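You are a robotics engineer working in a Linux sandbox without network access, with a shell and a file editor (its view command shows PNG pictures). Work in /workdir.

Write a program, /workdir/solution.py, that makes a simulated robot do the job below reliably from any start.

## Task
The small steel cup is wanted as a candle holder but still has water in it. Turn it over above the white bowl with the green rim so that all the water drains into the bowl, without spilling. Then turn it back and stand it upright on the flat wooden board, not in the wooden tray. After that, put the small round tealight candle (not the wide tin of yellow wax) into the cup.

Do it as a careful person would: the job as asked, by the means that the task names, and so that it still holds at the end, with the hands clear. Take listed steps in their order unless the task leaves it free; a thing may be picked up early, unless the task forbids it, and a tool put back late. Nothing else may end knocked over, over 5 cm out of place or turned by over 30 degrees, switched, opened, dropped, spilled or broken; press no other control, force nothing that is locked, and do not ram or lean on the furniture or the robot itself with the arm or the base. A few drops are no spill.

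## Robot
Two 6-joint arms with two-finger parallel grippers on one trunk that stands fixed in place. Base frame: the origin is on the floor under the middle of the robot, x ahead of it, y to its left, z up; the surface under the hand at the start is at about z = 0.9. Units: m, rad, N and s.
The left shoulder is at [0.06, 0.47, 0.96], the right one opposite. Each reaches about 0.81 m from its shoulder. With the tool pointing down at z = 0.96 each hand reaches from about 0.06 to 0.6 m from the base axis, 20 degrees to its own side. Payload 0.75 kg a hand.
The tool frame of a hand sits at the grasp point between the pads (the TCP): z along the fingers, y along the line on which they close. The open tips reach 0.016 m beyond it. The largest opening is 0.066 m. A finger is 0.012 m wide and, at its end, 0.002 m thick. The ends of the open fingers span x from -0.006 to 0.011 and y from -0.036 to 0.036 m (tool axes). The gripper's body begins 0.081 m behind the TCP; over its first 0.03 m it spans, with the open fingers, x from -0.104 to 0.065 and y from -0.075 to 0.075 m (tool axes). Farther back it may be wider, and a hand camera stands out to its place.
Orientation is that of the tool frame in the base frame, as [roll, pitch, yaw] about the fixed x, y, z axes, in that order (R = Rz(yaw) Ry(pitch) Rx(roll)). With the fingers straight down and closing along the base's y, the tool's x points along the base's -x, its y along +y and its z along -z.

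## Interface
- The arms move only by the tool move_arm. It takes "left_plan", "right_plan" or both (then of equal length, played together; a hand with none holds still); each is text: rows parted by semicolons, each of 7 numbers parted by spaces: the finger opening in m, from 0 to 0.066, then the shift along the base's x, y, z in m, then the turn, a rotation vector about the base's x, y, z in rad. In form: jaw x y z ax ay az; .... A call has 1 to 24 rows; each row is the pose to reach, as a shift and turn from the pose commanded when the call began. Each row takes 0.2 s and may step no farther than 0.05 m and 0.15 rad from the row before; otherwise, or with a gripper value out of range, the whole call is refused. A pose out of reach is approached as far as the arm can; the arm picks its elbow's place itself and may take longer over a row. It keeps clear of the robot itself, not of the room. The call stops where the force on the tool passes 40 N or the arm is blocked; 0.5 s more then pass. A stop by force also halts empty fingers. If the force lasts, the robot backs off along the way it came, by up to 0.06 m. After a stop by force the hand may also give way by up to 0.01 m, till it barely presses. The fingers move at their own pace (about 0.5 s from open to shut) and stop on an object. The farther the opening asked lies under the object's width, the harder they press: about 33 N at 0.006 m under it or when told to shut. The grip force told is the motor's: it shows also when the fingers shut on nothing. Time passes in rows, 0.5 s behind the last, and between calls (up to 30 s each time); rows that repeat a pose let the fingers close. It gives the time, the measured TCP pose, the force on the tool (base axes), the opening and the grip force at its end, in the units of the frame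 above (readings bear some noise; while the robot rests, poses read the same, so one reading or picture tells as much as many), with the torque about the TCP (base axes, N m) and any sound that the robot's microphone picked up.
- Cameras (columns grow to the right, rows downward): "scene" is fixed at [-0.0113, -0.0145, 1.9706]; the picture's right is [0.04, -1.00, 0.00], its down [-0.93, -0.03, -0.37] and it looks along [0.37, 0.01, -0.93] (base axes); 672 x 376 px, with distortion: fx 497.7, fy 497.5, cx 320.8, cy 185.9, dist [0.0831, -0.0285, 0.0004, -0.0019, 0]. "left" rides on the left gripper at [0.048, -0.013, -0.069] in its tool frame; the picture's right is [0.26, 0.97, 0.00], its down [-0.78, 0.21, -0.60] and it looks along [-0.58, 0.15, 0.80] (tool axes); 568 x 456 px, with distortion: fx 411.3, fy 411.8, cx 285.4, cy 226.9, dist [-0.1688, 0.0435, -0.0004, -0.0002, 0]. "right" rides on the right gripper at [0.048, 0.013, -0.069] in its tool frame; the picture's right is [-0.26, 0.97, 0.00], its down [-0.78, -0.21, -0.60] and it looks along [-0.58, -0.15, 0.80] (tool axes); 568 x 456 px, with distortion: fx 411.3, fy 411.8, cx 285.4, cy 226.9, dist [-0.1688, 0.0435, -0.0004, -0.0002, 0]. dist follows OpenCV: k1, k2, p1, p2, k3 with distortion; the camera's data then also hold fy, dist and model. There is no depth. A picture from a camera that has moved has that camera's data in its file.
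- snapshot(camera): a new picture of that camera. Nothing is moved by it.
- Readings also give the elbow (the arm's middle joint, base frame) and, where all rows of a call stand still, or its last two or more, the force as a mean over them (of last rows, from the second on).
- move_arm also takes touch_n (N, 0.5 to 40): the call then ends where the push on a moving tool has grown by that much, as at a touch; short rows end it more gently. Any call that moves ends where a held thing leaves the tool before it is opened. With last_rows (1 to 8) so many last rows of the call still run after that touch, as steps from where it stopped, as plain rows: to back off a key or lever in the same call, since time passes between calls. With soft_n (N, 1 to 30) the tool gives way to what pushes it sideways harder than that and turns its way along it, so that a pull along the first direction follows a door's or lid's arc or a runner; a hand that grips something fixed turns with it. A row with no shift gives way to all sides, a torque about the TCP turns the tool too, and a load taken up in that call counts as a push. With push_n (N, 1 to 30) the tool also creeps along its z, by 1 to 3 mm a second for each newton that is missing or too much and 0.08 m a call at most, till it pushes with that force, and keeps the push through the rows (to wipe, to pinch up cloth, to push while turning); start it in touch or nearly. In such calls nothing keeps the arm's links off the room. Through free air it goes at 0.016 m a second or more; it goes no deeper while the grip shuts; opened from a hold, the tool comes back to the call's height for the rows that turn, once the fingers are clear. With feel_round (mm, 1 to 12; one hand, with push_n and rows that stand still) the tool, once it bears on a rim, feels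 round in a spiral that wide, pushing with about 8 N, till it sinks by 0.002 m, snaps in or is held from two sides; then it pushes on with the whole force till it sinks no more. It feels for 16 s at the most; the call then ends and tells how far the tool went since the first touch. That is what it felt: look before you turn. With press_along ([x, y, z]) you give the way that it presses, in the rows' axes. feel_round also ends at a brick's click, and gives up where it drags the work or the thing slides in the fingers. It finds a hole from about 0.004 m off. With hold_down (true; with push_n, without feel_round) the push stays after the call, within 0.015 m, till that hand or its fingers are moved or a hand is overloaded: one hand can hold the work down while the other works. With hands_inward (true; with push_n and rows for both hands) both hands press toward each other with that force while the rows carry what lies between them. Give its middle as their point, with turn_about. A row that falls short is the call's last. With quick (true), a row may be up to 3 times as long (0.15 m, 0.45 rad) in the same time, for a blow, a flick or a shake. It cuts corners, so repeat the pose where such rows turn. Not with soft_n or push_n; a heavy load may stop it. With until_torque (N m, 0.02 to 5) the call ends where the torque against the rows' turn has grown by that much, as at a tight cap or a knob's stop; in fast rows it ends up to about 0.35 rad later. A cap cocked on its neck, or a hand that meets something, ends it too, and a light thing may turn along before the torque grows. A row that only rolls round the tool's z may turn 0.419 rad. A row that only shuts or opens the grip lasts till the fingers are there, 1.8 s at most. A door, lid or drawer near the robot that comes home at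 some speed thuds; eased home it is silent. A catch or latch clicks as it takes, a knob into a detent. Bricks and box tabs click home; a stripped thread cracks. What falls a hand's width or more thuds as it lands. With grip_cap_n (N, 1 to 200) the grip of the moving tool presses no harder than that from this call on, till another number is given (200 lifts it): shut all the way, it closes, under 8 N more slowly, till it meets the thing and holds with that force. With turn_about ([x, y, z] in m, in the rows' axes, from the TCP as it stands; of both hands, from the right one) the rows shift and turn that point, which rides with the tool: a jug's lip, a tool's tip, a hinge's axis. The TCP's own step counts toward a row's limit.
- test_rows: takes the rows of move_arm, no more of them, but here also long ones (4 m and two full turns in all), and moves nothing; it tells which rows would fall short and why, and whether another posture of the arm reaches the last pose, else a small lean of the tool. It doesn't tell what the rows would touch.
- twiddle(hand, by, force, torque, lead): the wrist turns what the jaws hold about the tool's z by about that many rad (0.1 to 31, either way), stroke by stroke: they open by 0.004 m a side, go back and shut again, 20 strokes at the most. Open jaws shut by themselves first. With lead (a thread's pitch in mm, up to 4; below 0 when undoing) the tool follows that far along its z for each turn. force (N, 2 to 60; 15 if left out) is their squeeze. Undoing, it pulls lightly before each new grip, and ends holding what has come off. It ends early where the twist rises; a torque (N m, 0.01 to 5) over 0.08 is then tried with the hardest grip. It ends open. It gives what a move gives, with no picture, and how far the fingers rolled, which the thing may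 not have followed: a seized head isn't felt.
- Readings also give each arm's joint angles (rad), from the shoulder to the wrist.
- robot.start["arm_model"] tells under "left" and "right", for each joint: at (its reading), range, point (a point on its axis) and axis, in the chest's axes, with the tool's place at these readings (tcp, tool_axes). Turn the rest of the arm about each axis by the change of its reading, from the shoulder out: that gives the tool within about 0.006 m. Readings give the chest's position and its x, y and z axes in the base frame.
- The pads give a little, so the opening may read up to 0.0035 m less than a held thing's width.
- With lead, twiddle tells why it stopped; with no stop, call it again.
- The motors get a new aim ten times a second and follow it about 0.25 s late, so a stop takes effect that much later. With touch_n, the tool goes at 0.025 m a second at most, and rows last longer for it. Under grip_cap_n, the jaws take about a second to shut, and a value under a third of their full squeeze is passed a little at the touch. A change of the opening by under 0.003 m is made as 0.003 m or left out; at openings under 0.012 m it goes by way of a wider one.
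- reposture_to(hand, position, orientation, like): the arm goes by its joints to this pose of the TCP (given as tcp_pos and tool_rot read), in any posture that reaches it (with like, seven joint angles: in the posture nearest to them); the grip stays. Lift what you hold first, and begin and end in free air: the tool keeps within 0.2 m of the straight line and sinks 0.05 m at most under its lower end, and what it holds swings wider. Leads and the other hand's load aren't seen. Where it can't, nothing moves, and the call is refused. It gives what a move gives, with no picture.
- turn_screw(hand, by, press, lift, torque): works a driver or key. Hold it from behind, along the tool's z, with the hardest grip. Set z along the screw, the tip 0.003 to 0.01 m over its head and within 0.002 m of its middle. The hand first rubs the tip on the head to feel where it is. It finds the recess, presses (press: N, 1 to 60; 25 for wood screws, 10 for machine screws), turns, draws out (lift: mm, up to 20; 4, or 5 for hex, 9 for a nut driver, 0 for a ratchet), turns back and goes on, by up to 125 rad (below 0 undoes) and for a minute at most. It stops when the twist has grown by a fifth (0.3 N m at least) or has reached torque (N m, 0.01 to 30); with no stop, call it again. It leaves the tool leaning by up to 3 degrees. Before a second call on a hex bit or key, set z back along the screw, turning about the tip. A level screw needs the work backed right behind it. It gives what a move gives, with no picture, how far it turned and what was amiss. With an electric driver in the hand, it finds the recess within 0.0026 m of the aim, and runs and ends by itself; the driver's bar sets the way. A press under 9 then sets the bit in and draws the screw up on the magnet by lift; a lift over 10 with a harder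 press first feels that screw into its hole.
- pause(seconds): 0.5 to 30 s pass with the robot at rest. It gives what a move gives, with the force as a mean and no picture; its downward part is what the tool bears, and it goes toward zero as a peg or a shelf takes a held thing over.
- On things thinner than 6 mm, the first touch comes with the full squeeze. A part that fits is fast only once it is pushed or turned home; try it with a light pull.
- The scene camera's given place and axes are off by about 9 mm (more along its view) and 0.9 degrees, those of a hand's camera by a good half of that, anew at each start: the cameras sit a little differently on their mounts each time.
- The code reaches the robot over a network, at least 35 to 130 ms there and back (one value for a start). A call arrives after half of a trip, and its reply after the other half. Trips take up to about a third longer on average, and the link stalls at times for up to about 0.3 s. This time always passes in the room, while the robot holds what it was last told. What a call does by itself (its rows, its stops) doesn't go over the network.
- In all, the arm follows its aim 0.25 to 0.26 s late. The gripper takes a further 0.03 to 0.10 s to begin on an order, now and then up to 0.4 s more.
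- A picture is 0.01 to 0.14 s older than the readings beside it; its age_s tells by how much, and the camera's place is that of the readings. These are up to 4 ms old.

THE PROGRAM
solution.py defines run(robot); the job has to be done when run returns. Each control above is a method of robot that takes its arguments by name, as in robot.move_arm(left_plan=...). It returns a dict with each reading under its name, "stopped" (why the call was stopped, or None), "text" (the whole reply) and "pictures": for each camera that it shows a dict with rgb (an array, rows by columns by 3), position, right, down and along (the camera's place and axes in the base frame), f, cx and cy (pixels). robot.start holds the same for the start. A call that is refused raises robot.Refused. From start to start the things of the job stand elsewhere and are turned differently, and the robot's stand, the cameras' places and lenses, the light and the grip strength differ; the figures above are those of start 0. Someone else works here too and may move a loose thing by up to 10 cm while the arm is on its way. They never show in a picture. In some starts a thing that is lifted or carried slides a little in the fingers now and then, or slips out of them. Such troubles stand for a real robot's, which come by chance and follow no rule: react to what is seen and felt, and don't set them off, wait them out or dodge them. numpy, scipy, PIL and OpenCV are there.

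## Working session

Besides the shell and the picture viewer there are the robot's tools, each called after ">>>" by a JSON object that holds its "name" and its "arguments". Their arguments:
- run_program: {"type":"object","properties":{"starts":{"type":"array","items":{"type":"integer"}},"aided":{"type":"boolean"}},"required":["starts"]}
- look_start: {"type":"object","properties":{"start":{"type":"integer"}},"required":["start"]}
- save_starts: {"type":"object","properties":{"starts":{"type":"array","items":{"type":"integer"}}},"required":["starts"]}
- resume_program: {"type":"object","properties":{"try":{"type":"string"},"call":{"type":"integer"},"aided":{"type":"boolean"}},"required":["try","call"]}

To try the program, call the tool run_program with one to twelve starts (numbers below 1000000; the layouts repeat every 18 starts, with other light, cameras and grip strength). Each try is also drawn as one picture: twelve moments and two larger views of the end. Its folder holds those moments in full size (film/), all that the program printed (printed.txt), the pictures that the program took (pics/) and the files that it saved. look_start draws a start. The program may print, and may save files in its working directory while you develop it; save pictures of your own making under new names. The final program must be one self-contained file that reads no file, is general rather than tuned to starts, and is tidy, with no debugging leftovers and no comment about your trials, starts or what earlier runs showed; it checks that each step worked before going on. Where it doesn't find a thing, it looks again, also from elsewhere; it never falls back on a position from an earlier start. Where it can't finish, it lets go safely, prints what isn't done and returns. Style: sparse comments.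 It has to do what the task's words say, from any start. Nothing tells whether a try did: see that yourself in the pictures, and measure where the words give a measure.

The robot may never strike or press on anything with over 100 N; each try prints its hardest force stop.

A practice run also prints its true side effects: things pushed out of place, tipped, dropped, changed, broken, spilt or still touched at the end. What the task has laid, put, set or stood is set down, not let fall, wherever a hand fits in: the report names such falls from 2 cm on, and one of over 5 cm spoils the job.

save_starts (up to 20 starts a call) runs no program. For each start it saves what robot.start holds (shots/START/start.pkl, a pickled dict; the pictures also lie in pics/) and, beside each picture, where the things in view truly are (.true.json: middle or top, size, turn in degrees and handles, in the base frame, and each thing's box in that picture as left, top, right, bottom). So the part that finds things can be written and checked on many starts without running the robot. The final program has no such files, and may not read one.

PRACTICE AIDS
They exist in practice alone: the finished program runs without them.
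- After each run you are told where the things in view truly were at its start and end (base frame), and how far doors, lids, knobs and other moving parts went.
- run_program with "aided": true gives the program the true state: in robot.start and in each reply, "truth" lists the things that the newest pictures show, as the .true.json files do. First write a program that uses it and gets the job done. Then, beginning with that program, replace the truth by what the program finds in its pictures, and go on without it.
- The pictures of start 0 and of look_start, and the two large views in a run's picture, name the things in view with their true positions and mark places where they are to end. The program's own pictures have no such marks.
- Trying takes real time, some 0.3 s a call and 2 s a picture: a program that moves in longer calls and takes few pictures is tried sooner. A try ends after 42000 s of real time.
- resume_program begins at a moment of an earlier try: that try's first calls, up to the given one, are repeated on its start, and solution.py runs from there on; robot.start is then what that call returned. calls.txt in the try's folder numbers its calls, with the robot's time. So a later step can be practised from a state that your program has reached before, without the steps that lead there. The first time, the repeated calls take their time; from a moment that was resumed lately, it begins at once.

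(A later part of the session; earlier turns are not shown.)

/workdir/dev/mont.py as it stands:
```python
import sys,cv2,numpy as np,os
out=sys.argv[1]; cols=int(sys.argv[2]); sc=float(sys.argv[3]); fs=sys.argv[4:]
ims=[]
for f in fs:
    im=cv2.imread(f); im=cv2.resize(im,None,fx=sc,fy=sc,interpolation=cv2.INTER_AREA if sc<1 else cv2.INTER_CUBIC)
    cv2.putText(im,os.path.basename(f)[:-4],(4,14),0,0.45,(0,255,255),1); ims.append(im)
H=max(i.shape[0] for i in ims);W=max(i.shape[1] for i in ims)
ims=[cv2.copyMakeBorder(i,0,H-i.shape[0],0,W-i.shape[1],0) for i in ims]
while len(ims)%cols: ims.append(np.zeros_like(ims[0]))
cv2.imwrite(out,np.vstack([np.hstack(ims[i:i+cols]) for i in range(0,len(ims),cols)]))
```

```bash
cd /workdir/dev; cat parts/g_arm.py parts/h_plan.py
```

```text
# ---------------------------------------------------------------- moving an arm

CARRY = 1.04
BRISK, GENTLE, SLOW = 0.2, 0.11, 0.045
BALL = np.r_[ring(8), [UP, -UP]]


class Arm:
    """Moves by joint paths, aiming each joint past its goal by what friction holds back."""

    def __init__(self, robot, side):
        self.robot, self.side = robot, side
        self.linkage = Linkage(robot.start["arm_model"][side], robot.start["chest position"])
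        self.read(robot.start)
        self.aim = self.joints.copy()
        self.learnt = np.zeros((2, 6))
        self.mount = np.zeros(3)
        self.window = 1 if side == "left" else -1  # the side of the tool's y on which the camera sees past a load
        self.jaw = OPEN
        self.held = None

    def read(self, reply):
        self.position = np.array(reply[self.side + "_tcp_pos"], float)
        self.axes = Rotation.from_euler("xyz", reply[self.side + "_tool_rot"]).as_matrix()
        self.width = float(reply[self.side + "_grip_width"])
        self.joints = self.linkage.joints(self.position, self.axes)

    def friction(self, joints):
        """Reading minus aim of each joint while it rises and while it falls."""
        lever = apart(self.linkage.links(joints)[1], self.linkage.shoulder)
        return np.array([[-0.003, -0.072 * lever, 0.003, -0.004, -0.010, -0.005],
                         [0.003, 0.008, 0.021, 0.004, 0.005, 0.005]])

    def send(self, aims, **options):
        poses = [self.linkage.links(self.aim)[2:] + (self.aim,)]
        for aim in aims:
            (before, was, last), (position, axes) = poses[-1], self.linkage.links(aim)[2:]
            parts = int(max(np.linalg.norm(position - before) / 0.047, np.linalg.norm(rotvec(axes @ was.T)) / 0.14)) + 1
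            for step in np.linspace(last, aim, parts + 1)[1:]:
                poses.append(self.linkage.links(step)[2:] + (step,))
        for first in range(0, len(poses) - 1, 24):
            (origin, base, _), *part = poses[first:first + 25]
            rows = [np.r_[self.jaw, position - origin, rotvec(axes @ base.T)] for position, axes, _ in part]
            plan = "; ".join(" ".join(f"{value:.5f}" for value in row) for row in rows)
            reply = self.robot.move_arm(**{self.side + "_plan": plan}, **options)
            self.read(reply)
            self.aim = part[-1][2]
            if reply["stopped"]:
                self.aim = self.joints - self.friction(self.joints).mean(0)
                raise Trouble(f"the {self.side} arm {reply['stopped']}")
            if self.held and self.empty():
                raise Trouble(f"the {self.held.thing.name} is not in the fingers")

    def follow(self, path, learn=True):
        at, lag = self.joints, self.joints - self.aim
        sense = np.zeros(6)
        aims = []
        for joints in path:
            moved = np.abs(joints - at) > 0.0015
            sense = np.where(moved, np.sign(joints - at), sense)
            at = np.where(moved, joints, at)
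            rising, falling = self.friction(joints) + self.learnt
            lag = np.where(sense > 0, rising, np.where(sense < 0, falling, lag))
            aims.append(joints - lag)
        self.send(aims)
        if learn:
            found = np.clip(self.joints - self.aim - self.friction(self.joints), -0.025, 0.025)
            self.learnt = np.where([sense > 0, sense < 0], found, self.learnt)

    def line(self, start, end, speed):
        shift, spin = end[0] - start[0], rotvec(end[1] @ start[1].T)
        seconds = 1.5 * max(np.linalg.norm(shift) / speed, np.linalg.norm(spin) / min(5 * speed, 0.65))
        poses = [(start[0] + share * shift, turn(spin, share) @ start[1]) for share in eased(int(seconds / 0.2) + 2)]
        return [self.linkage.joints(self.linkage.within_reach(*pose), pose[1]) for pose in poses]

    def move(self, *poses, speed=BRISK, within=None):
        """Goes straight from pose to pose, and corrects until it is `within` that distance of the last."""
        path = []
        for start, end in zip(((self.position, self.axes),) + poses, poses):
            leg = self.line(start, end, speed)
            if path and len(path) + len(leg) > 22:
                self.follow(path)
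                path = []
            path += leg
        self.follow(path)
        goal = self.linkage.links(path[-1])[2]
        for _ in range(3):
            if within is None or np.linalg.norm(self.position - goal) < within:
                break
            self.follow(path[-1:])
        if np.linalg.norm(self.position - goal) > 0.03:
            raise Trouble(f"the {self.side} arm is held back")

    def travel(self, position, axes, speed=BRISK, within=None):
        """Goes to a pose, above everything low on the table."""
        poses = [(position, axes)]
        if apart(position, self.position) > 0.03:
            if position[2] < CARRY - 0.012:
                poses.insert(0, (np.r_[position[:2], CARRY], axes))
            if self.position[2] < CARRY - 0.012:
                poses.insert(0, (np.r_[self.position[:2], CARRY], self.axes))
        self.move(*poses, speed=speed, within=within)

    def lower(self, depth):
        """Sinks in small steps until the hand stays behind its aim; tells whether it does."""
        start, axes = self.position, self.axes
        for drop in np.arange(0.005, depth + 0.005, 0.005):
            self.follow([self.linkage.joints(start - UP * (drop - back), axes) for back in (0.0025, 0)], learn=False)
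            if self.position[2] > start[2] - drop + 0.0045:
                return True
        return False

    def grip(self, opening, force=200):
        self.held = None
        if opening != self.jaw or abs(opening - self.width) > 0.003:
            self.jaw = opening
            self.send([self.aim], grip_cap_n=force)

    def empty(self):
        return self.width < 0.008

    def park(self, speed):
        """Rests above its own side of the table, keeping a load upright; tells whether it had to move."""
        home = self.linkage.shoulder + [0.24, 0, 0.2], tool_axes(0, np.pi / 2)
        if self.held:
            home = np.r_[self.linkage.shoulder[:2] * [1, 0.8] + [0.26, 0], CARRY], self.held.stance
        if np.linalg.norm(self.position - home[0]) < 0.03:
            return False
        self.travel(*home, speed=speed)
        return True

    def points(self, position, axes, opening, held=None):
        """The hand, what it holds and the forearm's underside at a pose."""
        elbow, wrist = self.linkage.links(self.linkage.joints(position, axes))[:2]
        hand = np.concatenate(hand_parts(opening) + ((held.points(),) if held else ()))
        return np.r_[position + hand @ axes.T, np.linspace(wrist, elbow, 8) - 0.04 * UP]

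    def hide_from(self, view):
        elbow, wrist = self.linkage.links(self.joints)[:2]
        for part in hand_parts(self.width) + ((self.held.points(),) if self.held else ()):
            view.hide(((self.position + part @ self.axes.T)[:, None] + 0.015 * BALL).reshape(-1, 3))
        for a, b in ((self.linkage.shoulder, elbow), (elbow, wrist)):
            view.hide(np.r_[a + 0.06 * BALL, b + 0.06 * BALL])

    def picture(self):
        return View(self.robot.snapshot(camera=self.side)["pictures"][self.side])

    def calibrate(self):
        view = self.picture()
        view.position, view.axes = (view.position - self.position) @ self.axes, self.axes.T @ view.axes
        offset, share = fit_mount(view, self.width)
        if share > 0.5:
            self.mount = offset
        return share > 0.5

    def view(self):
        view = self.picture()
        view.position = view.position + self.axes @ self.mount
        for side in (-1, 1):
            view.hide(self.position + finger(self.width, side) @ self.axes.T)
        return view

    def look(self, thing, guess, search, axis=UP, **spread):
        """A sighting of the thing near the guess, or None."""
        view = self.view()
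        if self.held and self.held.thing is not thing:
            view.hide(self.position + (self.held.points()[:, None] + 0.0015 * BALL).reshape(-1, 3) @ self.axes.T)
        seen = fit_round(view, thing, guess, search, axis, **spread)
        expected = np.linalg.norm(seen.top - guess) < 0.006
        return seen if seen.support > (0.56 if expected else 0.69) and seen.shown > 0.14 else None

    def levelled(self, seen):
        """Where a standing thing is, allowing for the lean that the hand's readings leave out."""
        return self.position + swing(seen.axis, UP) @ (seen.top - self.position)


# ---------------------------------------------------------------- planning

# The point of the tool that is brought onto a thing's axis, and how far under the thing's top.
GRIPS = {CUP: (np.array([0.003, 0, 0.002]), 0.020), TEALIGHT: (np.array([0.0045, 0, 0.016]), 0.008)}
SLEWS = np.radians([0, 15, -15, 30, -30, 45, -45, 60, -60])
POUR_TILTS = np.radians(np.arange(0, 161, 10))

Choice = namedtuple("Choice", "cost value")
NO_CHOICE = Choice(np.inf, None)


def cheapest(choices):
    return min(choices, key=lambda choice: choice.cost, default=NO_CHOICE)


def planned_hold(thing, pitch):
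    stance = tool_axes(0, pitch)
    pad, depth = GRIPS[thing]
    return Held(thing, pad + depth * UP @ stance, UP @ stance)


def approach(thing, top, axes, up=UP):
    """TCP positions for a far look, a near look, just before the grasp and at the grasp."""
    pad, depth = GRIPS[thing]
    grasp = top - depth * up - axes @ pad
    if thing is CUP:
        return top + axes @ [0.015, 0, -0.08], top + axes @ [0.012, 0, -0.04], grasp - 0.024 * ahead_of(axes), grasp
    return top + axes @ [0.02, 0, -0.085], top + axes @ [0, 0, -0.045], grasp + 0.014 * up, grasp


def best_heading(arm, room, held, top):
    """The heading from which the hand best takes or leaves a thing at this top."""
    choices = []
    for slew in SLEWS:
        heading = arm.linkage.heading(top) + slew
        position, axes = held.pose(top, heading)
        stops = approach(held.thing, top, axes)[1:3] + (position,)
        cost = max(arm.linkage.strain(stop, axes) for stop in stops) + 0.5 * slew ** 2
        if cost < cheapest(choices).cost:
            points = np.concatenate([arm.points(stop, axes, OPEN) for stop in stops[1:]])
            choices.append(Choice(cost + 4 * room.crowding(points, held.thing), heading))
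    return cheapest(choices)


def pour_poses(arm, room, held, side, slew, drift):
    """Tool poses that tip the cup toward `side` of the fingers, low over the bowl, or None if out of reach.

    Tipping swings the tool round; all but the share `drift` of that is undone, to spare the wrist."""
    bowl = room.tops[BOWL]
    toward = turn(UP, side)[:, 0]
    lip = held.top + CUP.radius * toward @ held.stance
    poses = []
    for tilt in POUR_TILTS:
        tipped = turn(np.cross(UP, toward), tilt) @ held.stance
        heading = turn(UP, arm.linkage.heading(bowl) + slew - (1 - drift) * np.arctan2(tipped[1, 2], tipped[0, 2]))
        axes = heading @ tipped
        # Water may run back along the wall, so the cup's foot has to be over the bowl as well as its lip.
        lead = np.interp(tilt, np.radians([90, 135]), [0.018, -0.012])
        position = bowl + lead * heading @ toward - axes @ lip
        position[2] += bowl[2] + 0.012 - (position + held.points() @ axes.T)[:, 2].min()
        position[2] += max(0.022 - room.headroom(arm.points(position, axes, 2 * CUP.radius), 0.02, CUP), 0)
        if arm.linkage.strain(position, axes) == np.inf:
            return None
        poses.append((position, axes))
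    heights = np.array([position[2] for position, _ in poses])
    heights = np.maximum(heights, ndimage.gaussian_filter1d(heights, 1, mode="nearest"))
    return [(np.r_[position[:2], height], axes) for (position, axes), height in zip(poses, heights)]


def bowl_lookout(arm, room, axes):
    """The pose from which the hand's camera sees the bowl beside the cup."""
    return np.r_[room.tops[BOWL][:2], CARRY] - 0.06 * ahead_of(axes) - 0.075 * arm.window * axes[:, 1], axes


def best_pour(arm, room, held):
    choices = []
    for sense, side, slew, drift in product((1, -1), np.radians([45, 58, 70]), np.radians([0, 14, 28]), (0.2, 0.45, 0.7)):
        way = (-sense * side, sense * slew, drift)
        poses = pour_poses(arm, room, held, *way)
        if poses is None:
            continue
        jump = np.abs(np.diff([arm.linkage.joints(*pose) for pose in poses], axis=0)).max()
        fall = np.mean([position[2] for position, _ in poses[5:10]]) - room.tops[BOWL][2] - 0.05
        poses.append(bowl_lookout(arm, room, poses[0][1]))
        cost = max(arm.linkage.strain(*pose) for pose in poses) + 4 * max(jump - 0.25, 0) + 30 * fall
        cost += 2 * (side - 0.9) ** 2 - 0.3 * drift
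        if jump < 0.6 and cost < cheapest(choices).cost:
            points = np.concatenate([arm.points(*pose, 2 * CUP.radius) for pose in poses[::2] + poses[-1:]])
            choices.append(Choice(cost + 4 * room.crowding(points, CUP, BOWL), way))
    return cheapest(choices)


def best_spot(arm, room, held, spots, costs):
    """The top position and heading for setting the held thing down on one of the spots."""
    best = NO_CHOICE
    for index in np.argsort(costs):
        if costs[index] >= best.cost:
            break
        top = spots[index] + held.thing.height * UP
        way = best_heading(arm, room, held, top)
        best = cheapest([best, Choice(costs[index] + way.cost, (top, way.value))])
    return best


def distances(spots, point):
    return np.linalg.norm((spots - point)[:, :2], axis=1)


def board_spot(arm, room, held, filler):
    """A place well inside the board's edges that the arm `filler` reaches from above."""
    grid = np.array([[x, y, 0] for x in np.linspace(-0.07, 0.07, 11) for y in np.linspace(-0.028, 0.028, 5)])
    spots = room.board.top + grid @ turn(UP, room.board.yaw).T
    beyond = np.maximum(distances(spots, filler.linkage.shoulder) - 0.49, 0)
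    return best_spot(arm, room, held, spots, 60 * beyond + 1.2 * ((grid[:, :2] / [0.07, 0.035]) ** 2).sum(1))


def table_spot(arm, room, held, taker):
    """A bare place on the table from which the arm `taker` can take the thing again."""
    spots = np.array([[x, y, TABLE] for x in np.arange(0.2, 0.53, 0.015) for y in np.arange(-0.33, 0.34, 0.015)])
    space = room.lookup(room.bare, spots) - held.thing.radius
    for thing, top in room.tops.items():
        if thing is not held.thing:
            space = np.minimum(space, distances(spots, top) - thing.radius - held.thing.radius)
    space = np.minimum(space, -board_margin(room.board, spots) - held.thing.radius)
    easy = 0.58 if held.thing is CUP else 0.51
    beyond = np.maximum(distances(spots, taker.linkage.shoulder) - easy, 0)
    good = (space > 0.012) & (beyond < 0.07) & (distances(spots, arm.linkage.shoulder) < easy + 0.12)
    costs = 25 * beyond + 3 * np.maximum(1 - space / 0.045, 0) ** 2
    return best_spot(arm, room, held, spots[good], costs[good])


def best_insertion(arm, room, held):
    """The heading for bringing the tealight into the cup; a leaning hand gets in less deep."""
    way = best_heading(arm, room, held, room.tops[CUP] + 0.025 * UP)
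    return Choice(way.cost + 2 * abs(held.pitch - np.pi / 2), way.value)
```

```bash
cd /workdir/dev; cat parts/i_job.py
```

```text
# ---------------------------------------------------------------- the job

PITCHES = {CUP: np.radians([45, 50, 55, 60, 68]), TEALIGHT: np.radians([90, 80, 72])}
GRIP_FORCE = {CUP: 200, TEALIGHT: 12}
RELAY_COST = 2.5
PATIENCE = 8


class Job:
    def __init__(self, robot):
        self.robot = robot
        self.arms = [Arm(robot, "left"), Arm(robot, "right")]
        self.room = Room()
        self.shift = np.zeros(3)  # from where the scene camera shows things to where the hands find them
        self.board_view = None
        self.todo = [self.prepare, self.empty_cup, self.stand_cup, self.insert_tealight, self.confirm]

    def other(self, arm):
        return self.arms[arm is self.arms[0]]

    def holder(self, thing):
        return next((arm for arm in self.arms if arm.held and arm.held.thing is thing), None)

    def pace(self, arm):
        return GENTLE if arm.held and self.empty_cup in self.todo else BRISK

    # Looking

    def scene(self):
        view = View(self.robot.snapshot(camera="scene")["pictures"]["scene"], fixed=True)
        view.position = view.position + self.shift
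        for arm in self.arms:
            arm.hide_from(view)
        return view

    def views(self):
        """The scene camera's view, the same with the hands out of the way, then views from the free hands."""
        yield self.scene()
        if any([arm.park(self.pace(arm)) for arm in self.arms]):
            yield self.scene()
        for arm in self.arms:
            for heading in () if arm.held else (0.9, 0.45, 1.3, 0.0):
                axes = tool_axes(-arm.window * heading, np.pi / 2)
                arm.move((arm.linkage.shoulder + 0.3 * ahead_of(axes) + 0.2 * UP, axes))
                yield arm.view()
            arm.park(self.pace(arm))

    def notice(self, view, thing):
        """Notes where the thing, or the board, shows in the view; tells whether it does."""
        room = self.room
        if thing is Board:
            if self.board_view and self.board_lies(view):
                return True
            board = find_board(view, 1 if view.fixed else 3)
            if board:
                room.board, self.board_view = board, view if view.fixed else None
            return board is not None
        for top in find_round(view, thing):
            if any(apart(top, at) < other.radius for other, at in room.tops.items() if other.radius > thing.radius):
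                continue
            sight = (view.position - top) / (view.position[2] - top[2])
            raised = top + BOARD_HEIGHT * sight
            room.tops[thing] = raised if room.board and board_margin(room.board, raised) > 0 else top
            return True
        return False

    def survey(self, *wanted):
        missing = [thing for thing in wanted if not self.holder(thing)]
        for view in self.views():
            missing = [thing for thing in missing if not self.notice(view, thing)]
            if not missing:
                return
        raise Trouble("can't find the " + " or the ".join(getattr(thing, "name", "board") for thing in missing))

    def register(self, thing, top):
        """Notes where a hand has seen the thing. Unless it has been moved, all the rest is shifted along."""
        by = np.r_[(top - self.room.tops[thing])[:2], 0]
        if np.linalg.norm(by) < 0.03:
            self.shift = self.shift + by
            self.room.shift(by)
        self.room.tops[thing][:2] = top[:2]

    def board_lies(self, view):
        """Whether the board's grain and edges show where they did."""
        if not view.fixed:
            return False
        self.board_view.position = view.position
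        return likeness(self.board_view, view, board_margin(self.room.board, MAP) > -0.01) > 0.4

    def check_hold(self, arm):
        """Measures how the thing lies in the fingers."""
        held = arm.held
        seen = arm.look(held.thing, arm.position + arm.axes @ held.top, 0.014, arm.axes @ held.axis, lean=0.15)
        if seen and abs((seen.top - arm.position) @ arm.axes[:, 1]) < 0.006:
            axis = seen.axis @ arm.axes
            turned = axis @ held.axis < np.cos(0.09)
            arm.held = Held(held.thing, (seen.top - arm.position) @ arm.axes, axis if turned else held.axis)

    # Taking and leaving

    def pick(self, arm, thing, stance, heading):
        top, up = self.room.tops[thing], UP
        level = axes = turn(UP, heading) @ stance
        arm.grip(OPEN)
        arm.travel(approach(thing, top, axes)[0], axes)
        search = 0.04
        for last in (False, False, False, False, True):
            seen = arm.look(thing, top, search, up)
            if seen is None:
                raise Trouble(f"the {thing.name} is not where it was seen")
            settled = search < 0.04 and np.linalg.norm(seen.top - top) < 0.007
            top, up, search = seen.top, unit(up + seen.axis), 0.02
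            axes = swing(UP, up) @ level
            if settled:
                break
            if last:
                raise Trouble(f"the {thing.name} can't be made out")
            arm.move((approach(thing, top, axes, up)[1], axes), speed=GENTLE, within=0.004)
        arm.move((approach(thing, top, axes, up)[2], axes), speed=SLOW, within=0.003)
        seen = arm.look(thing, top, 0.012, up)
        if seen is None or np.linalg.norm(seen.top - top) > 0.012:
            arm.move((approach(thing, top, axes, up)[1], axes), speed=SLOW)
            raise Trouble(f"the {thing.name} is not before the fingers")
        top = seen.top
        self.register(thing, top)
        before, grasp = approach(thing, top, axes, up)[2:]
        if abs((before - arm.position) @ axes[:, 1]) > (0.0015 if thing is CUP else 0.003):
            arm.move((before, axes), speed=SLOW, within=0.002)
        arm.move((grasp, axes), speed=SLOW, within=0.002)
        arm.grip(0, GRIP_FORCE[thing])
        if not 1.5 * thing.radius < arm.width < 2.2 * thing.radius:
            arm.grip(OPEN)
            raise Trouble(f"the fingers did not close on the {thing.name}")
        arm.held = Held(thing, (top - arm.position) @ arm.axes, up @ arm.axes)
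        del self.room.tops[thing]
        arm.move((arm.position + 0.025 * UP, axes), speed=SLOW)
        self.check_hold(arm)

    def set_down(self, arm, top, heading):
        arm.travel(*arm.held.pose(np.r_[top[:2], CARRY + 0.015], heading), speed=self.pace(arm))
        self.check_hold(arm)
        held = arm.held
        arm.move(held.pose(top + 0.014 * UP, heading), speed=GENTLE * 0.7, within=0.004)
        if board_margin(self.room.board, top) > 0 and self.board_view and not self.board_lies(self.scene()):
            arm.park(self.pace(arm))
            raise Trouble("the board has been moved")
        if not arm.lower(0.05):
            raise Trouble(f"nothing bears the {held.thing.name}")
        top, axes = arm.position + arm.axes @ held.top, arm.axes
        arm.grip(OPEN)
        _, near, before, _ = approach(held.thing, top, axes)
        arm.move((before + 0.004 * UP, axes), (near + 0.01 * UP, axes), speed=GENTLE * 0.7)
        seen = arm.look(held.thing, top, 0.02)
        if seen is None or seen.axis[2] < np.cos(0.2):
            raise Trouble(f"the {held.thing.name} does not stand upright")
        self.room.tops[held.thing] = seen.top

    def put_aside(self, arm):
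        spot = table_spot(arm, self.room, arm.held, arm).value
        if spot is None:
            raise Trouble(f"there is no room for the {arm.held.thing.name}")
        self.set_down(arm, *spot)

    def bring(self, thing, use, later=lambda arm, held: 0):
        """Gets the thing into a hand for which the planner `use` finds a way, if need be by way of the table."""
        room = self.room
        for arm in self.arms:
            if arm.held and arm.held.thing is not thing:
                self.put_aside(arm)
        holds = [planned_hold(thing, pitch) for pitch in PITCHES[thing]]
        costs = {arm: [use(arm, room, held).cost for held in holds] for arm in self.arms}

        def relay(arm, held):
            spot = table_spot(arm, room, held, self.other(arm))
            return Choice(RELAY_COST + spot.cost + min(costs[self.other(arm)]), spot.value)

        for _ in range(3):
            if self.holder(thing) is None:
                choices = []
                for arm in self.arms:
                    for held, cost in zip(holds, costs[arm]):
                        way = best_heading(arm, room, held, room.tops[thing])
                        if way.cost < cheapest(choices).cost:
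                            cost = min(cost + later(arm, held), relay(arm, held).cost)
                            choices.append(Choice(way.cost + cost, (arm, thing, held.stance, way.value)))
                if cheapest(choices).cost == np.inf:
                    raise Trouble(f"no hand can get the {thing.name} to its place")
                self.other(cheapest(choices).value[0]).park(BRISK)
                self.pick(*cheapest(choices).value)
            arm = self.holder(thing)
            direct, indirect = use(arm, room, arm.held), relay(arm, arm.held)
            if direct.cost < indirect.cost + 1:
                return arm, direct.value
            if indirect.cost == np.inf:
                break
            self.set_down(arm, *indirect.value)
        raise Trouble(f"no way for the {thing.name} was found")

    def board_spot(self, arm, room, held):
        filler = min(self.arms, key=lambda arm: apart(arm.linkage.shoulder, room.board.top))
        return board_spot(arm, room, held, filler)

    def pour(self, arm, poses):
        """Turns the cup over through the poses, lets it drain and turns it back."""
        arc = np.cumsum([0] + [np.linalg.norm(rotvec(b[1] @ a[1].T)) for a, b in zip(poses, poses[1:])])
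        path = CubicSpline(arc, [arm.linkage.joints(*pose) for pose in poses])

        def sweep(end):
            steps = np.linspace(0, arc[-1], 100)
            start = steps[np.linalg.norm(path(steps) - arm.joints, axis=1).argmin()]
            arm.follow(path(np.linspace(start, end, int(abs(end - start) / 0.125) + 2)[1:]))

        try:
            sweep(arc[np.searchsorted(POUR_TILTS, 2.05)])
            sweep(arc[-1])
            arm.read(self.robot.pause(seconds=2))
            _dev(self, arm, 160) #DEV
            if arm.empty() or (arm.axes @ arm.held.axis)[2] > np.cos(2.5):
                raise Trouble("the cup did not turn over")
        finally:
            sweep(0)
        self.robot.pause(seconds=1)

    # The steps

    def prepare(self):
        """find the things"""
        for arm in self.arms:
            arm.park(BRISK)
            arm.calibrate()
        self.survey(Board, BOWL, CUP, TEALIGHT)
        self.room.chart(self.scene())

    def empty_cup(self):
        """empty the cup into the bowl"""
        room = self.room
        self.survey(BOWL, CUP)
        arm, way = self.bring(CUP, best_pour, lambda arm, held: min(self.board_spot(arm, room, held).cost, RELAY_COST))
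        poses = pour_poses(arm, room, arm.held, *way)
        arm.travel(*bowl_lookout(arm, room, poses[0][1]), speed=GENTLE)
        self.check_hold(arm)
        for search in (0.04, 0.02, 0.02, 0.02):
            seen = arm.look(BOWL, room.tops[BOWL], search)
            if seen is None:
                raise Trouble("the bowl is not where it was seen")
            settled = search < 0.04 and apart(arm.levelled(seen), room.tops[BOWL]) < 0.012
            self.register(BOWL, arm.levelled(seen))
            poses = pour_poses(arm, room, arm.held, *way)
            if poses is None:
                way = best_pour(arm, room, arm.held).value
                if way is None:
                    raise Trouble("the bowl is out of reach")
                poses, settled = pour_poses(arm, room, arm.held, *way), False
            if settled:
                return self.pour(arm, poses)
            arm.move((poses[0][0] + 0.012 * UP, poses[0][1]), speed=GENTLE, within=0.006)
        raise Trouble("the bowl can't be made out")

    def stand_cup(self):
        """stand the cup on the board"""
        if self.holder(CUP):
            self.check_hold(self.holder(CUP))
        self.survey(Board, CUP)
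        arm, spot = self.bring(CUP, self.board_spot)
        self.set_down(arm, *spot)
        arm.park(BRISK)
        if not self.cup_stands():
            raise Trouble("the cup is not well on the board")

    def cup_stands(self):
        self.survey(Board, CUP)
        return board_margin(self.room.board, self.room.tops[CUP]) > CUP.radius

    def insert_tealight(self):
        """put the tealight into the cup"""
        if not self.cup_stands():
            self.todo.insert(0, self.stand_cup)
            raise Trouble("the cup has left its place on the board")
        self.survey(TEALIGHT)
        arm, heading = self.bring(TEALIGHT, best_insertion)
        rim, axes = self.room.tops[CUP], turn(UP, heading) @ arm.held.stance
        arm.travel(rim - axes @ [0.02, 0.065 * arm.window, 0.085], axes)
        self.check_hold(arm)
        seen = arm.look(CUP, rim, 0.04)
        if seen is None:
            raise Trouble("the cup is not where it was seen")
        rim = arm.levelled(seen)
        self.register(CUP, rim)
        for height in (0.038, 0.026, 0.026, 0.026):
            arm.move(arm.held.pose(rim + height * UP, heading), speed=GENTLE, within=0.002)
            self.check_hold(arm)
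            seen = arm.look(CUP, rim, 0.014, height=0.01)
            if seen is None:
                raise Trouble("the cup is not under the tealight")
            rim = seen.top
            if height < 0.03 and apart(rim, arm.position + arm.axes @ arm.held.top) < 0.004:
                return self.let_in(arm, rim, heading)
        raise Trouble("the tealight does not come over the cup")

    def let_in(self, arm, rim, heading):
        """Lowers the tealight as far as the fingers fit into the cup, and lets it go there."""
        above, axes = arm.held.pose(rim + 0.02 * UP, heading)
        tips = above + axes @ GRIPS[TEALIGHT][0]
        inside = above - (tips[2] - rim[2] + 0.011) * UP
        arm.move((above, axes), speed=SLOW, within=0.0015)
        arm.move((inside, axes), speed=SLOW)
        _dev(self, arm, 0) #DEV
        if arm.position[2] > inside[2] + 0.009:
            raise Trouble("the tealight does not go in")
        arm.grip(arm.width + 0.005, GRIP_FORCE[TEALIGHT])
        arm.grip(TEALIGHT.radius, GRIP_FORCE[TEALIGHT])
        if arm.width > 1.6 * TEALIGHT.radius:
            arm.grip(2 * TEALIGHT.radius + 0.008)
        arm.move((above + 0.025 * UP, axes), speed=SLOW)
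        arm.grip(OPEN)
        arm.move((rim - axes @ [0, 0, 0.06], axes), speed=GENTLE)
        arm.look(CUP, rim, 0.02)
        arm.look(TEALIGHT, rim - 0.032 * UP, 0.015)

    def confirm(self):
        """check the result"""
        for arm in self.arms:
            arm.park(BRISK)
        view = self.scene()
        for thing in (Board, CUP, TEALIGHT):
            self.notice(view, thing)

    # When something goes wrong

    def recover(self):
        """Takes stock of the hands and withdraws those that hold nothing."""
        reply = self.robot.pause(seconds=0.8)
        for arm in self.arms:
            arm.read(reply)
            if arm.held is None or arm.empty():
                arm.held = None
                arm.park(BRISK)
                arm.grip(OPEN)

    def give_up(self):
        for arm in self.arms:
            if arm.held:
                attempt(self.robot, lambda: self.put_aside(arm))
        attempt(self.robot, self.recover)
        print("Not done:", "; ".join(step.__doc__ for step in self.todo))


def attempt(robot, action):
    """Tells whether the action went through."""
    try:
        action()
        return True
    except (Trouble, robot.Refused) as trouble:
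        print(trouble)
        return False


def run(robot):
    job = Job(robot)
    setbacks = 0
    while job.todo:
        step = job.todo[0]
        if attempt(robot, step):
            job.todo.remove(step)
            continue
        setbacks += 1
        if setbacks > PATIENCE:
            return job.give_up()
        attempt(robot, job.recover)
    print("The job is done.")
```

```bash
cd /workdir/runs/013_start11; ls; ls film pics | head -80; cat printed.txt; cat log.txt | tail -120
```

```text
calls.txt
film
film.png
log.pkl
log.txt
pics
printed.txt
solution.py
film:
00_0s.png
01_7s.png
02_18s.png
03_39s.png
04_53s.png
05_66s.png
06_78s.png
07_78s.png
08_90s.png
09_107s.png
10_121s.png
11_135s.png

pics:
000_left.json
000_left.png
000_right.json
000_right.png
000_scene.json
000_scene.png
002_left.json
002_left.png
003_right.json
003_right.png
004_scene.json
004_scene.png
005_scene.json
005_scene.png
006_scene.json
006_scene.png
009_left.json
009_left.png
012_left.json
012_left.png
015_left.json
015_left.png
022_left.json
022_left.png
025_left.json
025_left.png
026_left.json
026_left.png
028_left.json
028_left.png
033_left.json
033_left.png
038_left.json
038_left.png
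039_scene.json
039_scene.png
041_left.json
041_left.png
045_scene.json
045_scene.png
055_left.json
055_left.png
060_scene.json
060_scene.png
061_scene.json
061_scene.png
062_scene.json
062_scene.png
066_right.json
066_right.png
068_right.json
068_right.png
070_right.json
070_right.png
077_right.json
077_right.png
079_right.json
079_right.png
080_right.json
080_right.png
085_right.json
085_right.png
086_right.json
086_right.png
088_right.json
The job is done.
[0 0s] STEP prepare
[1 3s] move l to [ 300.  470. 1160.] err [0.7 0.6 5.6] rot 1.4 w 66.0
[2 3s] calibrate True [-4.7  3.7  3.3]
[3 3s] calibrate True [ 1.3 -2.7  0.1]
[4 3s] notice board True [ 360. -108.  920.] true [0.348, -0.115, 0.91] tilt 0
[4 3s] notice bowl True [502. 180. 955.] true [0.491, 0.176, 0.928] tilt 0
[4 3s] notice cup True [378. 158. 950.] true [0.362, 0.153, 0.925] tilt 0
[4 3s] notice tealight True [322.  58. 915.] true [0.312, 0.052, 0.91] tilt 0
[5 3s] STEP empty_cup
[6 3s] notice bowl True [502. 180. 955.] true [0.491, 0.176, 0.928] tilt 0
[6 3s] notice cup True [378. 158. 950.] true [0.362, 0.153, 0.925] tilt 0
[6 3s] PICK left cup pitch 55 slew 15
[6 3s] grip (0.066,) w 66.0 at [ 300.7  470.6 1165.6]
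[7 13s] move l to [ 327.  187. 1007.] err [-4.1  3.1 -1.8] rot 0.5 w 66.0
[8 13s] fit cup [364. 165. 943.] off [-14.5   7.1  -6.5] axis [ 2.5 -0.1] sup 0.86 shown 0.73 true [0.362, 0.153, 0.925] tilt 0
[10 16s] move l to [336. 181. 970.] err [-0.6  1.1 -2.4] rot 0.5 w 66.0 within 0.004
[11 16s] fit cup [366. 163. 945.] off [ 2.9 -2.   1.6] axis [ 2.5 -2. ] sup 0.88 shown 0.93 true [0.362, 0.153, 0.925] tilt 0
[12 18s] move l to [346. 175. 928.] err [ 0.9  0.6 -0.5] rot 0.4 w 66.0 within 0.003
[13 18s] fit cup [366. 162. 946.] off [ 0.  -0.6  0.4] axis [-0.2 -1.1] sup 0.85 shown 1.00 true [0.362, 0.153, 0.925] tilt 0
[13 18s] register [-11.6   4.5   0. ]
[15 21s] move l to [346. 174. 929.] err [ 0.5 -0.5  0.1] rot 0.9 w 66.0 within 0.002
[16 22s] move l to [367. 162. 929.] err [-1.3  0.5 -1.1] rot 0.3 w 66.0 within 0.002
[17 24s] grip (0, 200) w 53.3 at [366.1 162.6 927.7]
[18 25s] move l to [366. 163. 953.] err [0.8 0.8 4.4] rot 0.7 w 53.3
[19 25s] fit cup [367. 163. 976.] off [ 0.5 -0.7  1.4] axis [-0.5 -0. ] sup 0.88 shown 0.59 true [0.364, 0.154, 0.956] tilt 1
[19 25s] check_hold top [-11.2  -0.3 -15.6] pitch 55 w 53.3
[20 30s] move l to [ 399.  155. 1040.] err [ 0.1  0.3 -2.2] rot 0.8 w 52.4
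[21 30s] fit cup [ 399.  155. 1058.] off [-0.7  0.5  1.2] axis [ 0.  -0.1] sup 0.90 shown 0.57 true [0.396, 0.149, 1.038] tilt 1
[21 30s] check_hold top [-11.2  -0.3 -17.1] pitch 55 w 52.4
[22 30s] fit bowl [488. 183. 951.] off [-2.4 -1.5 -3.7] axis [1.3 0.8] sup 0.94 shown 0.25 true [0.491, 0.176, 0.928] tilt 0
[22 30s] register [-12.1   4.1   0. ]
[23 34s] move l to [ 488.  196. 1010.] err [ 0.5 -1.3 -0.4] rot 0.7 w 52.4 within 0.006
[24 34s] fit bowl [490. 181. 951.] off [ 0.1 -2.8 -4.4] axis [ 1.2 -1. ] sup 0.95 shown 0.23 true [0.491, 0.176, 0.928] tilt 0
[24 34s] register [-10.7   0.3   0. ]
[28 43s] DEV 160 read centre [ 482.3  171.4 1165.2] tilt 160 cup true [0.477, 0.161, 1.165] tilt 160 bowl true [0.491, 0.176, 0.928] tilt 0 tea true [0.312, 0.052, 0.91] tilt 0
[31 52s] STEP stand_cup
[32 52s] fit cup [ 495.  195. 1016.] off [-0.7  0.6  0.5] axis [1.9 0.2] sup 0.92 shown 0.50 true [0.492, 0.19, 0.996] tilt 1
[32 52s] check_hold top [-10.7  -0.2 -18. ] pitch 55 w 51.1
[33 52s] likeness 0.99
[33 52s] notice board True [ 349. -108.  920.] true [0.348, -0.115, 0.91] tilt 0
[34 57s] move l to [ 350. -109. 1034.] err [  2.9   6.  -12.6] rot 1.8 w 51.1
[35 57s] fit cup [ 353. -103. 1042.] off [ 0.7 -0.7 -0.5] axis [ 2.  -2.8] sup 0.88 shown 0.50 true [0.347, -0.109, 1.022] tilt 2
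[35 57s] check_hold top [-11.2   0.1 -17.1] pitch 55 w 51.1
[37 61s] move l to [ 349. -108.  964.] err [0.8 0.1 2.5] rot 0.4 w 51.1 within 0.004
[38 61s] likeness 0.99
[44 66s] lower True z 944.9 bottom 915.3
[45 68s] grip (0.066,) w 65.9 at [ 350.8 -109.1  944.9]
[46 71s] move l to [ 335.  -78. 1001.] err [-0.5  0.4  5.4] rot 0.5 w 65.9
[47 71s] fit cup [ 349. -108.  964.] off [-1.4 -0.4 -1. ] axis [ 0.8 -1.6] sup 0.89 shown 0.74 true [0.343, -0.115, 0.945] tilt 0
[49 78s] move l to [ 300.  470. 1160.] err [-0.5  3.1 12.6] rot 1.2 w 65.9
[50 78s] likeness 0.83
[50 78s] notice board True [ 349. -108.  920.] true [0.348, -0.115, 0.91] tilt 0
[50 78s] notice cup True [ 347. -108.  970.] true [0.343, -0.115, 0.945] tilt 0
[50 78s] STEP insert_tealight
[51 78s] likeness 0.83
[51 78s] notice board True [ 349. -108.  920.] true [0.348, -0.115, 0.91] tilt 0
[51 78s] notice cup True [ 347. -108.  970.] true [0.343, -0.115, 0.945] tilt 0
[52 78s] notice tealight True [310.  58. 915.] true [0.312, 0.052, 0.91] tilt 0
[52 78s] PICK right tealight pitch 72 slew 0
[52 78s] grip (0.066,) w 66.0 at [ 300.3 -470.4 1158.4]
[54 84s] move r to [291.  17. 990.] err [ 0.1  0.8 -0.9] rot 0.7 w 66.0
[55 84s] fit tealight [317.  44. 916.] off [  7.4 -13.8   1.4] axis [0.  2.4] sup 0.82 shown 1.00 true [0.312, 0.052, 0.91] tilt 0
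[56 86s] move r to [311.  32. 959.] err [-1.3 -1.2 -2.7] rot 0.1 w 66.0 within 0.004
[57 86s] fit tealight [317.  46. 918.] off [-0.7  1.6  2. ] axis [-0.1  3.5] sup 0.77 shown 1.00 true [0.312, 0.052, 0.91] tilt 0
[58 88s] move r to [316.  46. 941.] err [0.2 0.8 0.4] rot 0.2 w 66.0 within 0.003
[59 88s] fit tealight [316.  46. 920.] off [-0.8 -0.2  1.4] axis [-2.   2.8] sup 0.71 shown 1.00 true [0.312, 0.052, 0.91] tilt 0
[59 88s] register [ -4.8 -12.1   0. ]
[61 90s] move r to [316.  45. 928.] err [-1.1 -1.   0.8] rot 0.3 w 66.0 within 0.002
[62 93s] grip (0, 12) w 36.7 at [315.5  45.3 933.5]
[63 95s] move r to [316.  45. 958.] err [ 1.8  0.1 -0.7] rot 0.2 w 36.7
[64 95s] fit tealight [319.  45. 944.] off [ 1.  -0.6  0. ] axis [ 0.2 -2. ] sup 0.62 shown 0.85 true [0.314, 0.053, 0.935] tilt 0
[64 95s] check_hold top [ 3.5 -1.  13.3] pitch 72 w 36.7
[65 98s] move r to [ 298.  -85. 1057.] err [-0.8  2.6  3.7] rot 0.6 w 36.7
[66 98s] fit tealight [ 299.  -82. 1045.] off [-0.4  0.4 -1.6] axis [-5.5 -3.4] sup 0.73 shown 0.85 true [0.294, -0.073, 1.038] tilt 3
[66 98s] check_hold top [ 4.  -0.5 14.9] pitch 78 w 36.7
[67 98s] fit cup [ 353. -124.  970.] off [-0.5 -3.3  0.4] axis [1.5 2.5] sup 0.89 shown 0.74 true [0.343, -0.115, 0.945] tilt 0
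[67 98s] register [ -2.9 -11.3   0. ]
[70 103s] move r to [ 355. -119. 1024.] err [-0.4 -0.1 -0.9] rot 0.3 w 36.7 within 0.002
[71 103s] fit tealight [ 354. -120. 1007.] off [-0.1 -0.4 -0. ] axis [-3.2 -2.7] sup 0.71 shown 0.86 true [0.351, -0.113, 1.0] tilt 4
[71 103s] check_hold top [ 4.4 -0.6 14.9] pitch 78 w 36.7
[72 103s] fit cup [ 348. -123.  968.] off [-7.2 -3.5 -2. ] axis [-0.2  2.4] sup 0.93 shown 0.30 true [0.343, -0.115, 0.945] tilt 0
[73 105s] move r to [ 348. -122. 1010.] err [-1.3  0.6 -0.3] rot 0.3 w 36.7 within 0.002
[74 105s] fit tealight [ 347. -122.  994.] off [0.1 0.2 0.3] axis [-2.  -2.3] sup 0.69 shown 0.83 true [0.343, -0.115, 0.987] tilt 4
[74 105s] check_hold top [ 4.1 -0.6 14.6] pitch 78 w 36.7
[75 105s] fit cup [ 349. -121.  969.] off [0.7 1.9 0.6] axis [0.1 4.3] sup 0.87 shown 0.57 true [0.343, -0.115, 0.945] tilt 0
[76 107s] move r to [ 349. -120. 1004.] err [-0.6  1.2  0. ] rot 0.3 w 36.7 within 0.0015
[77 109s] move r to [ 349. -120.  974.] err [ 1.2 -0.4  2.4] rot 0.4 w 36.4
[78 109s] DEV 0 read centre [ 350.  -121.8  954. ] tilt 2 cup true [0.344, -0.117, 0.946] tilt 3 bowl true [0.491, 0.176, 0.928] tilt 0 tea true [0.346, -0.115, 0.954] tilt 5
[79 115s] grip (0.0414, 12) w 37.0 at [ 349.8 -120.8  976.7]
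[80 116s] grip (0.0187, 12) w 36.5 at [ 349.8 -120.7  976.7]
[81 122s] grip (0.0454,) w 37.6 at [ 349.8 -120.6  977.2]
[82 124s] move r to [ 349. -120. 1029.] err [ 1.2 -1.1 -1.5] rot 0.3 w 37.6
[83 130s] grip (0.066,) w 37.7 at [ 349.8 -121.6 1027.1]
[84 131s] move r to [ 340. -131. 1027.] err [-0.5  0.3  0.7] rot 0.5 w 37.7
[85 131s] fit cup [ 346. -121. 1001.] off [-2.6  0.4 32.1] axis [-16.3  -2.8] sup 0.56 shown 0.77 true [0.334, -0.129, 0.996] tilt 1
[86 131s] fit tealight [ 356. -113.  948.] off [ 7.5  8.7 11.1] axis [-6.5 -2.9] sup 0.58 shown 1.00 true [0.334, -0.129, 0.984] tilt 1
[86 131s] STEP confirm
[87 135s] move r to [ 300. -470. 1160.] err [0.9 2.6 1.9] rot 0.4 w 37.7
[88 135s] likeness 0.99
[88 135s] notice board True [ 357. -119.  920.] true [0.348, -0.115, 0.91] tilt 0
[88 135s] notice cup False  true [0.291, -0.465, 1.13] tilt 13
[88 135s] notice tealight False  true [0.289, -0.466, 1.119] tilt 13
[88 135s] END
```

```bash
cd /workdir/runs/013_start11; ls pics | tail -30; python3 ../../dev/mont.py /tmp/m1.png 3 0.9 pics/088_right.png pics/09[0-9]_right.png pics/10[0-9]_right.png 2>&1 | tail -3
```

```text
062_scene.json
062_scene.png
066_right.json
066_right.png
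068_right.json
068_right.png
070_right.json
070_right.png
077_right.json
077_right.png
079_right.json
079_right.png
080_right.json
080_right.png
085_right.json
085_right.png
086_right.json
086_right.png
088_right.json
088_right.png
089_right.json
089_right.png
093_right.json
093_right.png
103_right.json
103_right.png
104_right.json
104_right.png
106_scene.json
106_scene.png
```

View /workdir/runs/013_start11/film.png

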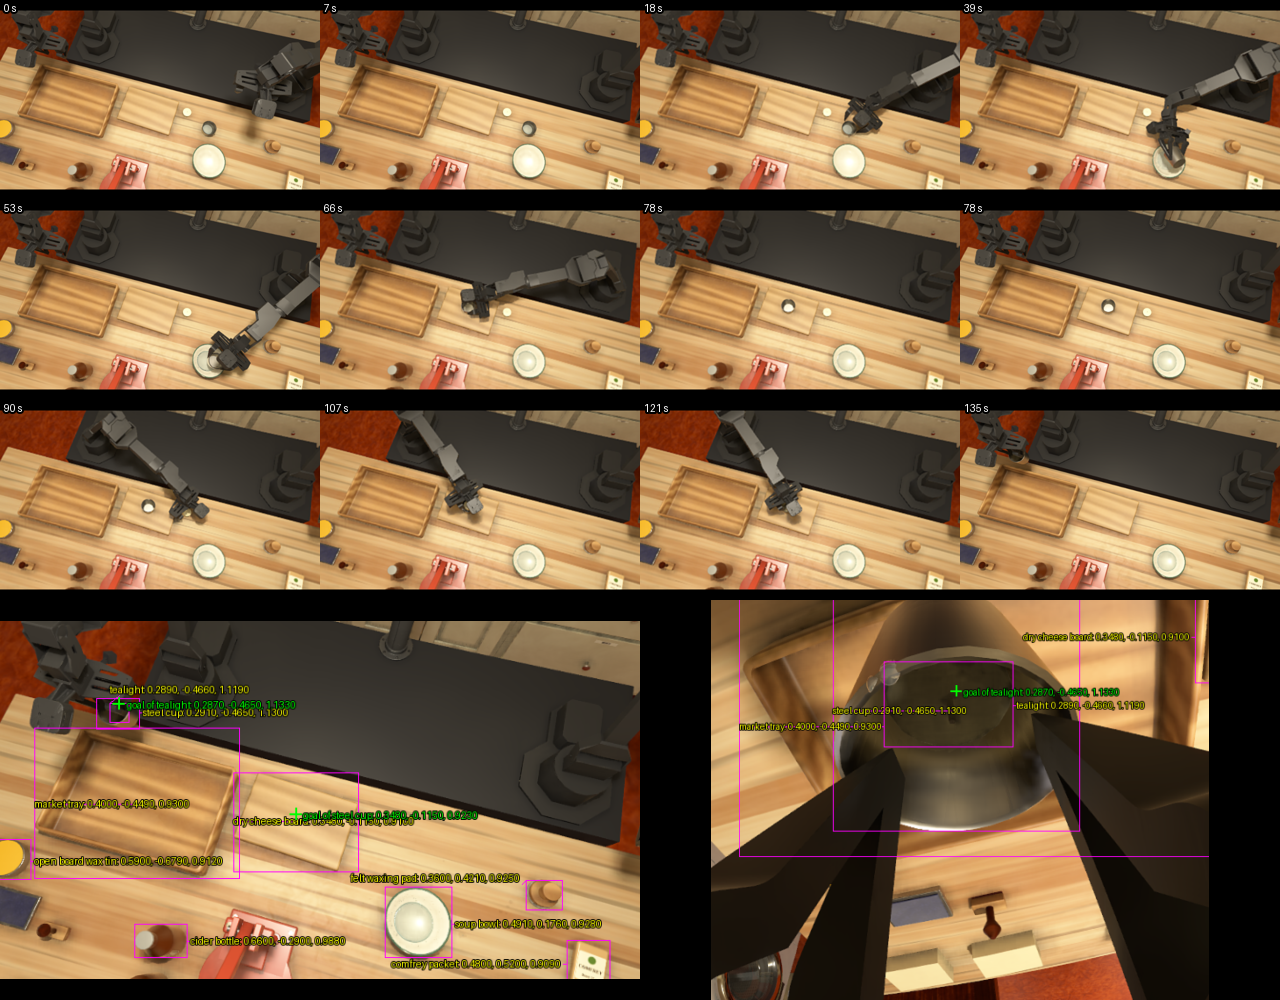

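```bash
cd /workdir/runs/013_start11; python3 ../../dev/mont.py /tmp/m1.png 3 0.9 pics/070_right.png pics/077_right.png pics/085_right.png pics/089_right.png pics/093_right.png pics/103_right.png; tail -32 calls.txt | cut -c1-220
```

```text
57 86.1 s snapshot
58 88.0 s move_arm
59 88.0 s snapshot
60 89.7 s move_arm
61 90.5 s move_arm
62 93.2 s move_arm
63 95.0 s move_arm
64 95.0 s snapshot
65 98.4 s move_arm
66 98.5 s snapshot
67 99.0 s snapshot
68 101.3 s move_arm
69 102.1 s move_arm
70 102.8 s move_arm
71 102.9 s snapshot
72 103.5 s snapshot
73 105.0 s move_arm
74 105.0 s snapshot
75 105.6 s snapshot
76 106.9 s move_arm
77 109.3 s move_arm
78 109.3 s snapshot
79 114.9 s move_arm
80 115.9 s move_arm
81 121.5 s move_arm
82 124.0 s move_arm
83 130.0 s move_arm
84 130.9 s move_arm
85 131.0 s snapshot
86 131.4 s snapshot
87 135.3 s move_arm
88 135.4 s snapshot
```

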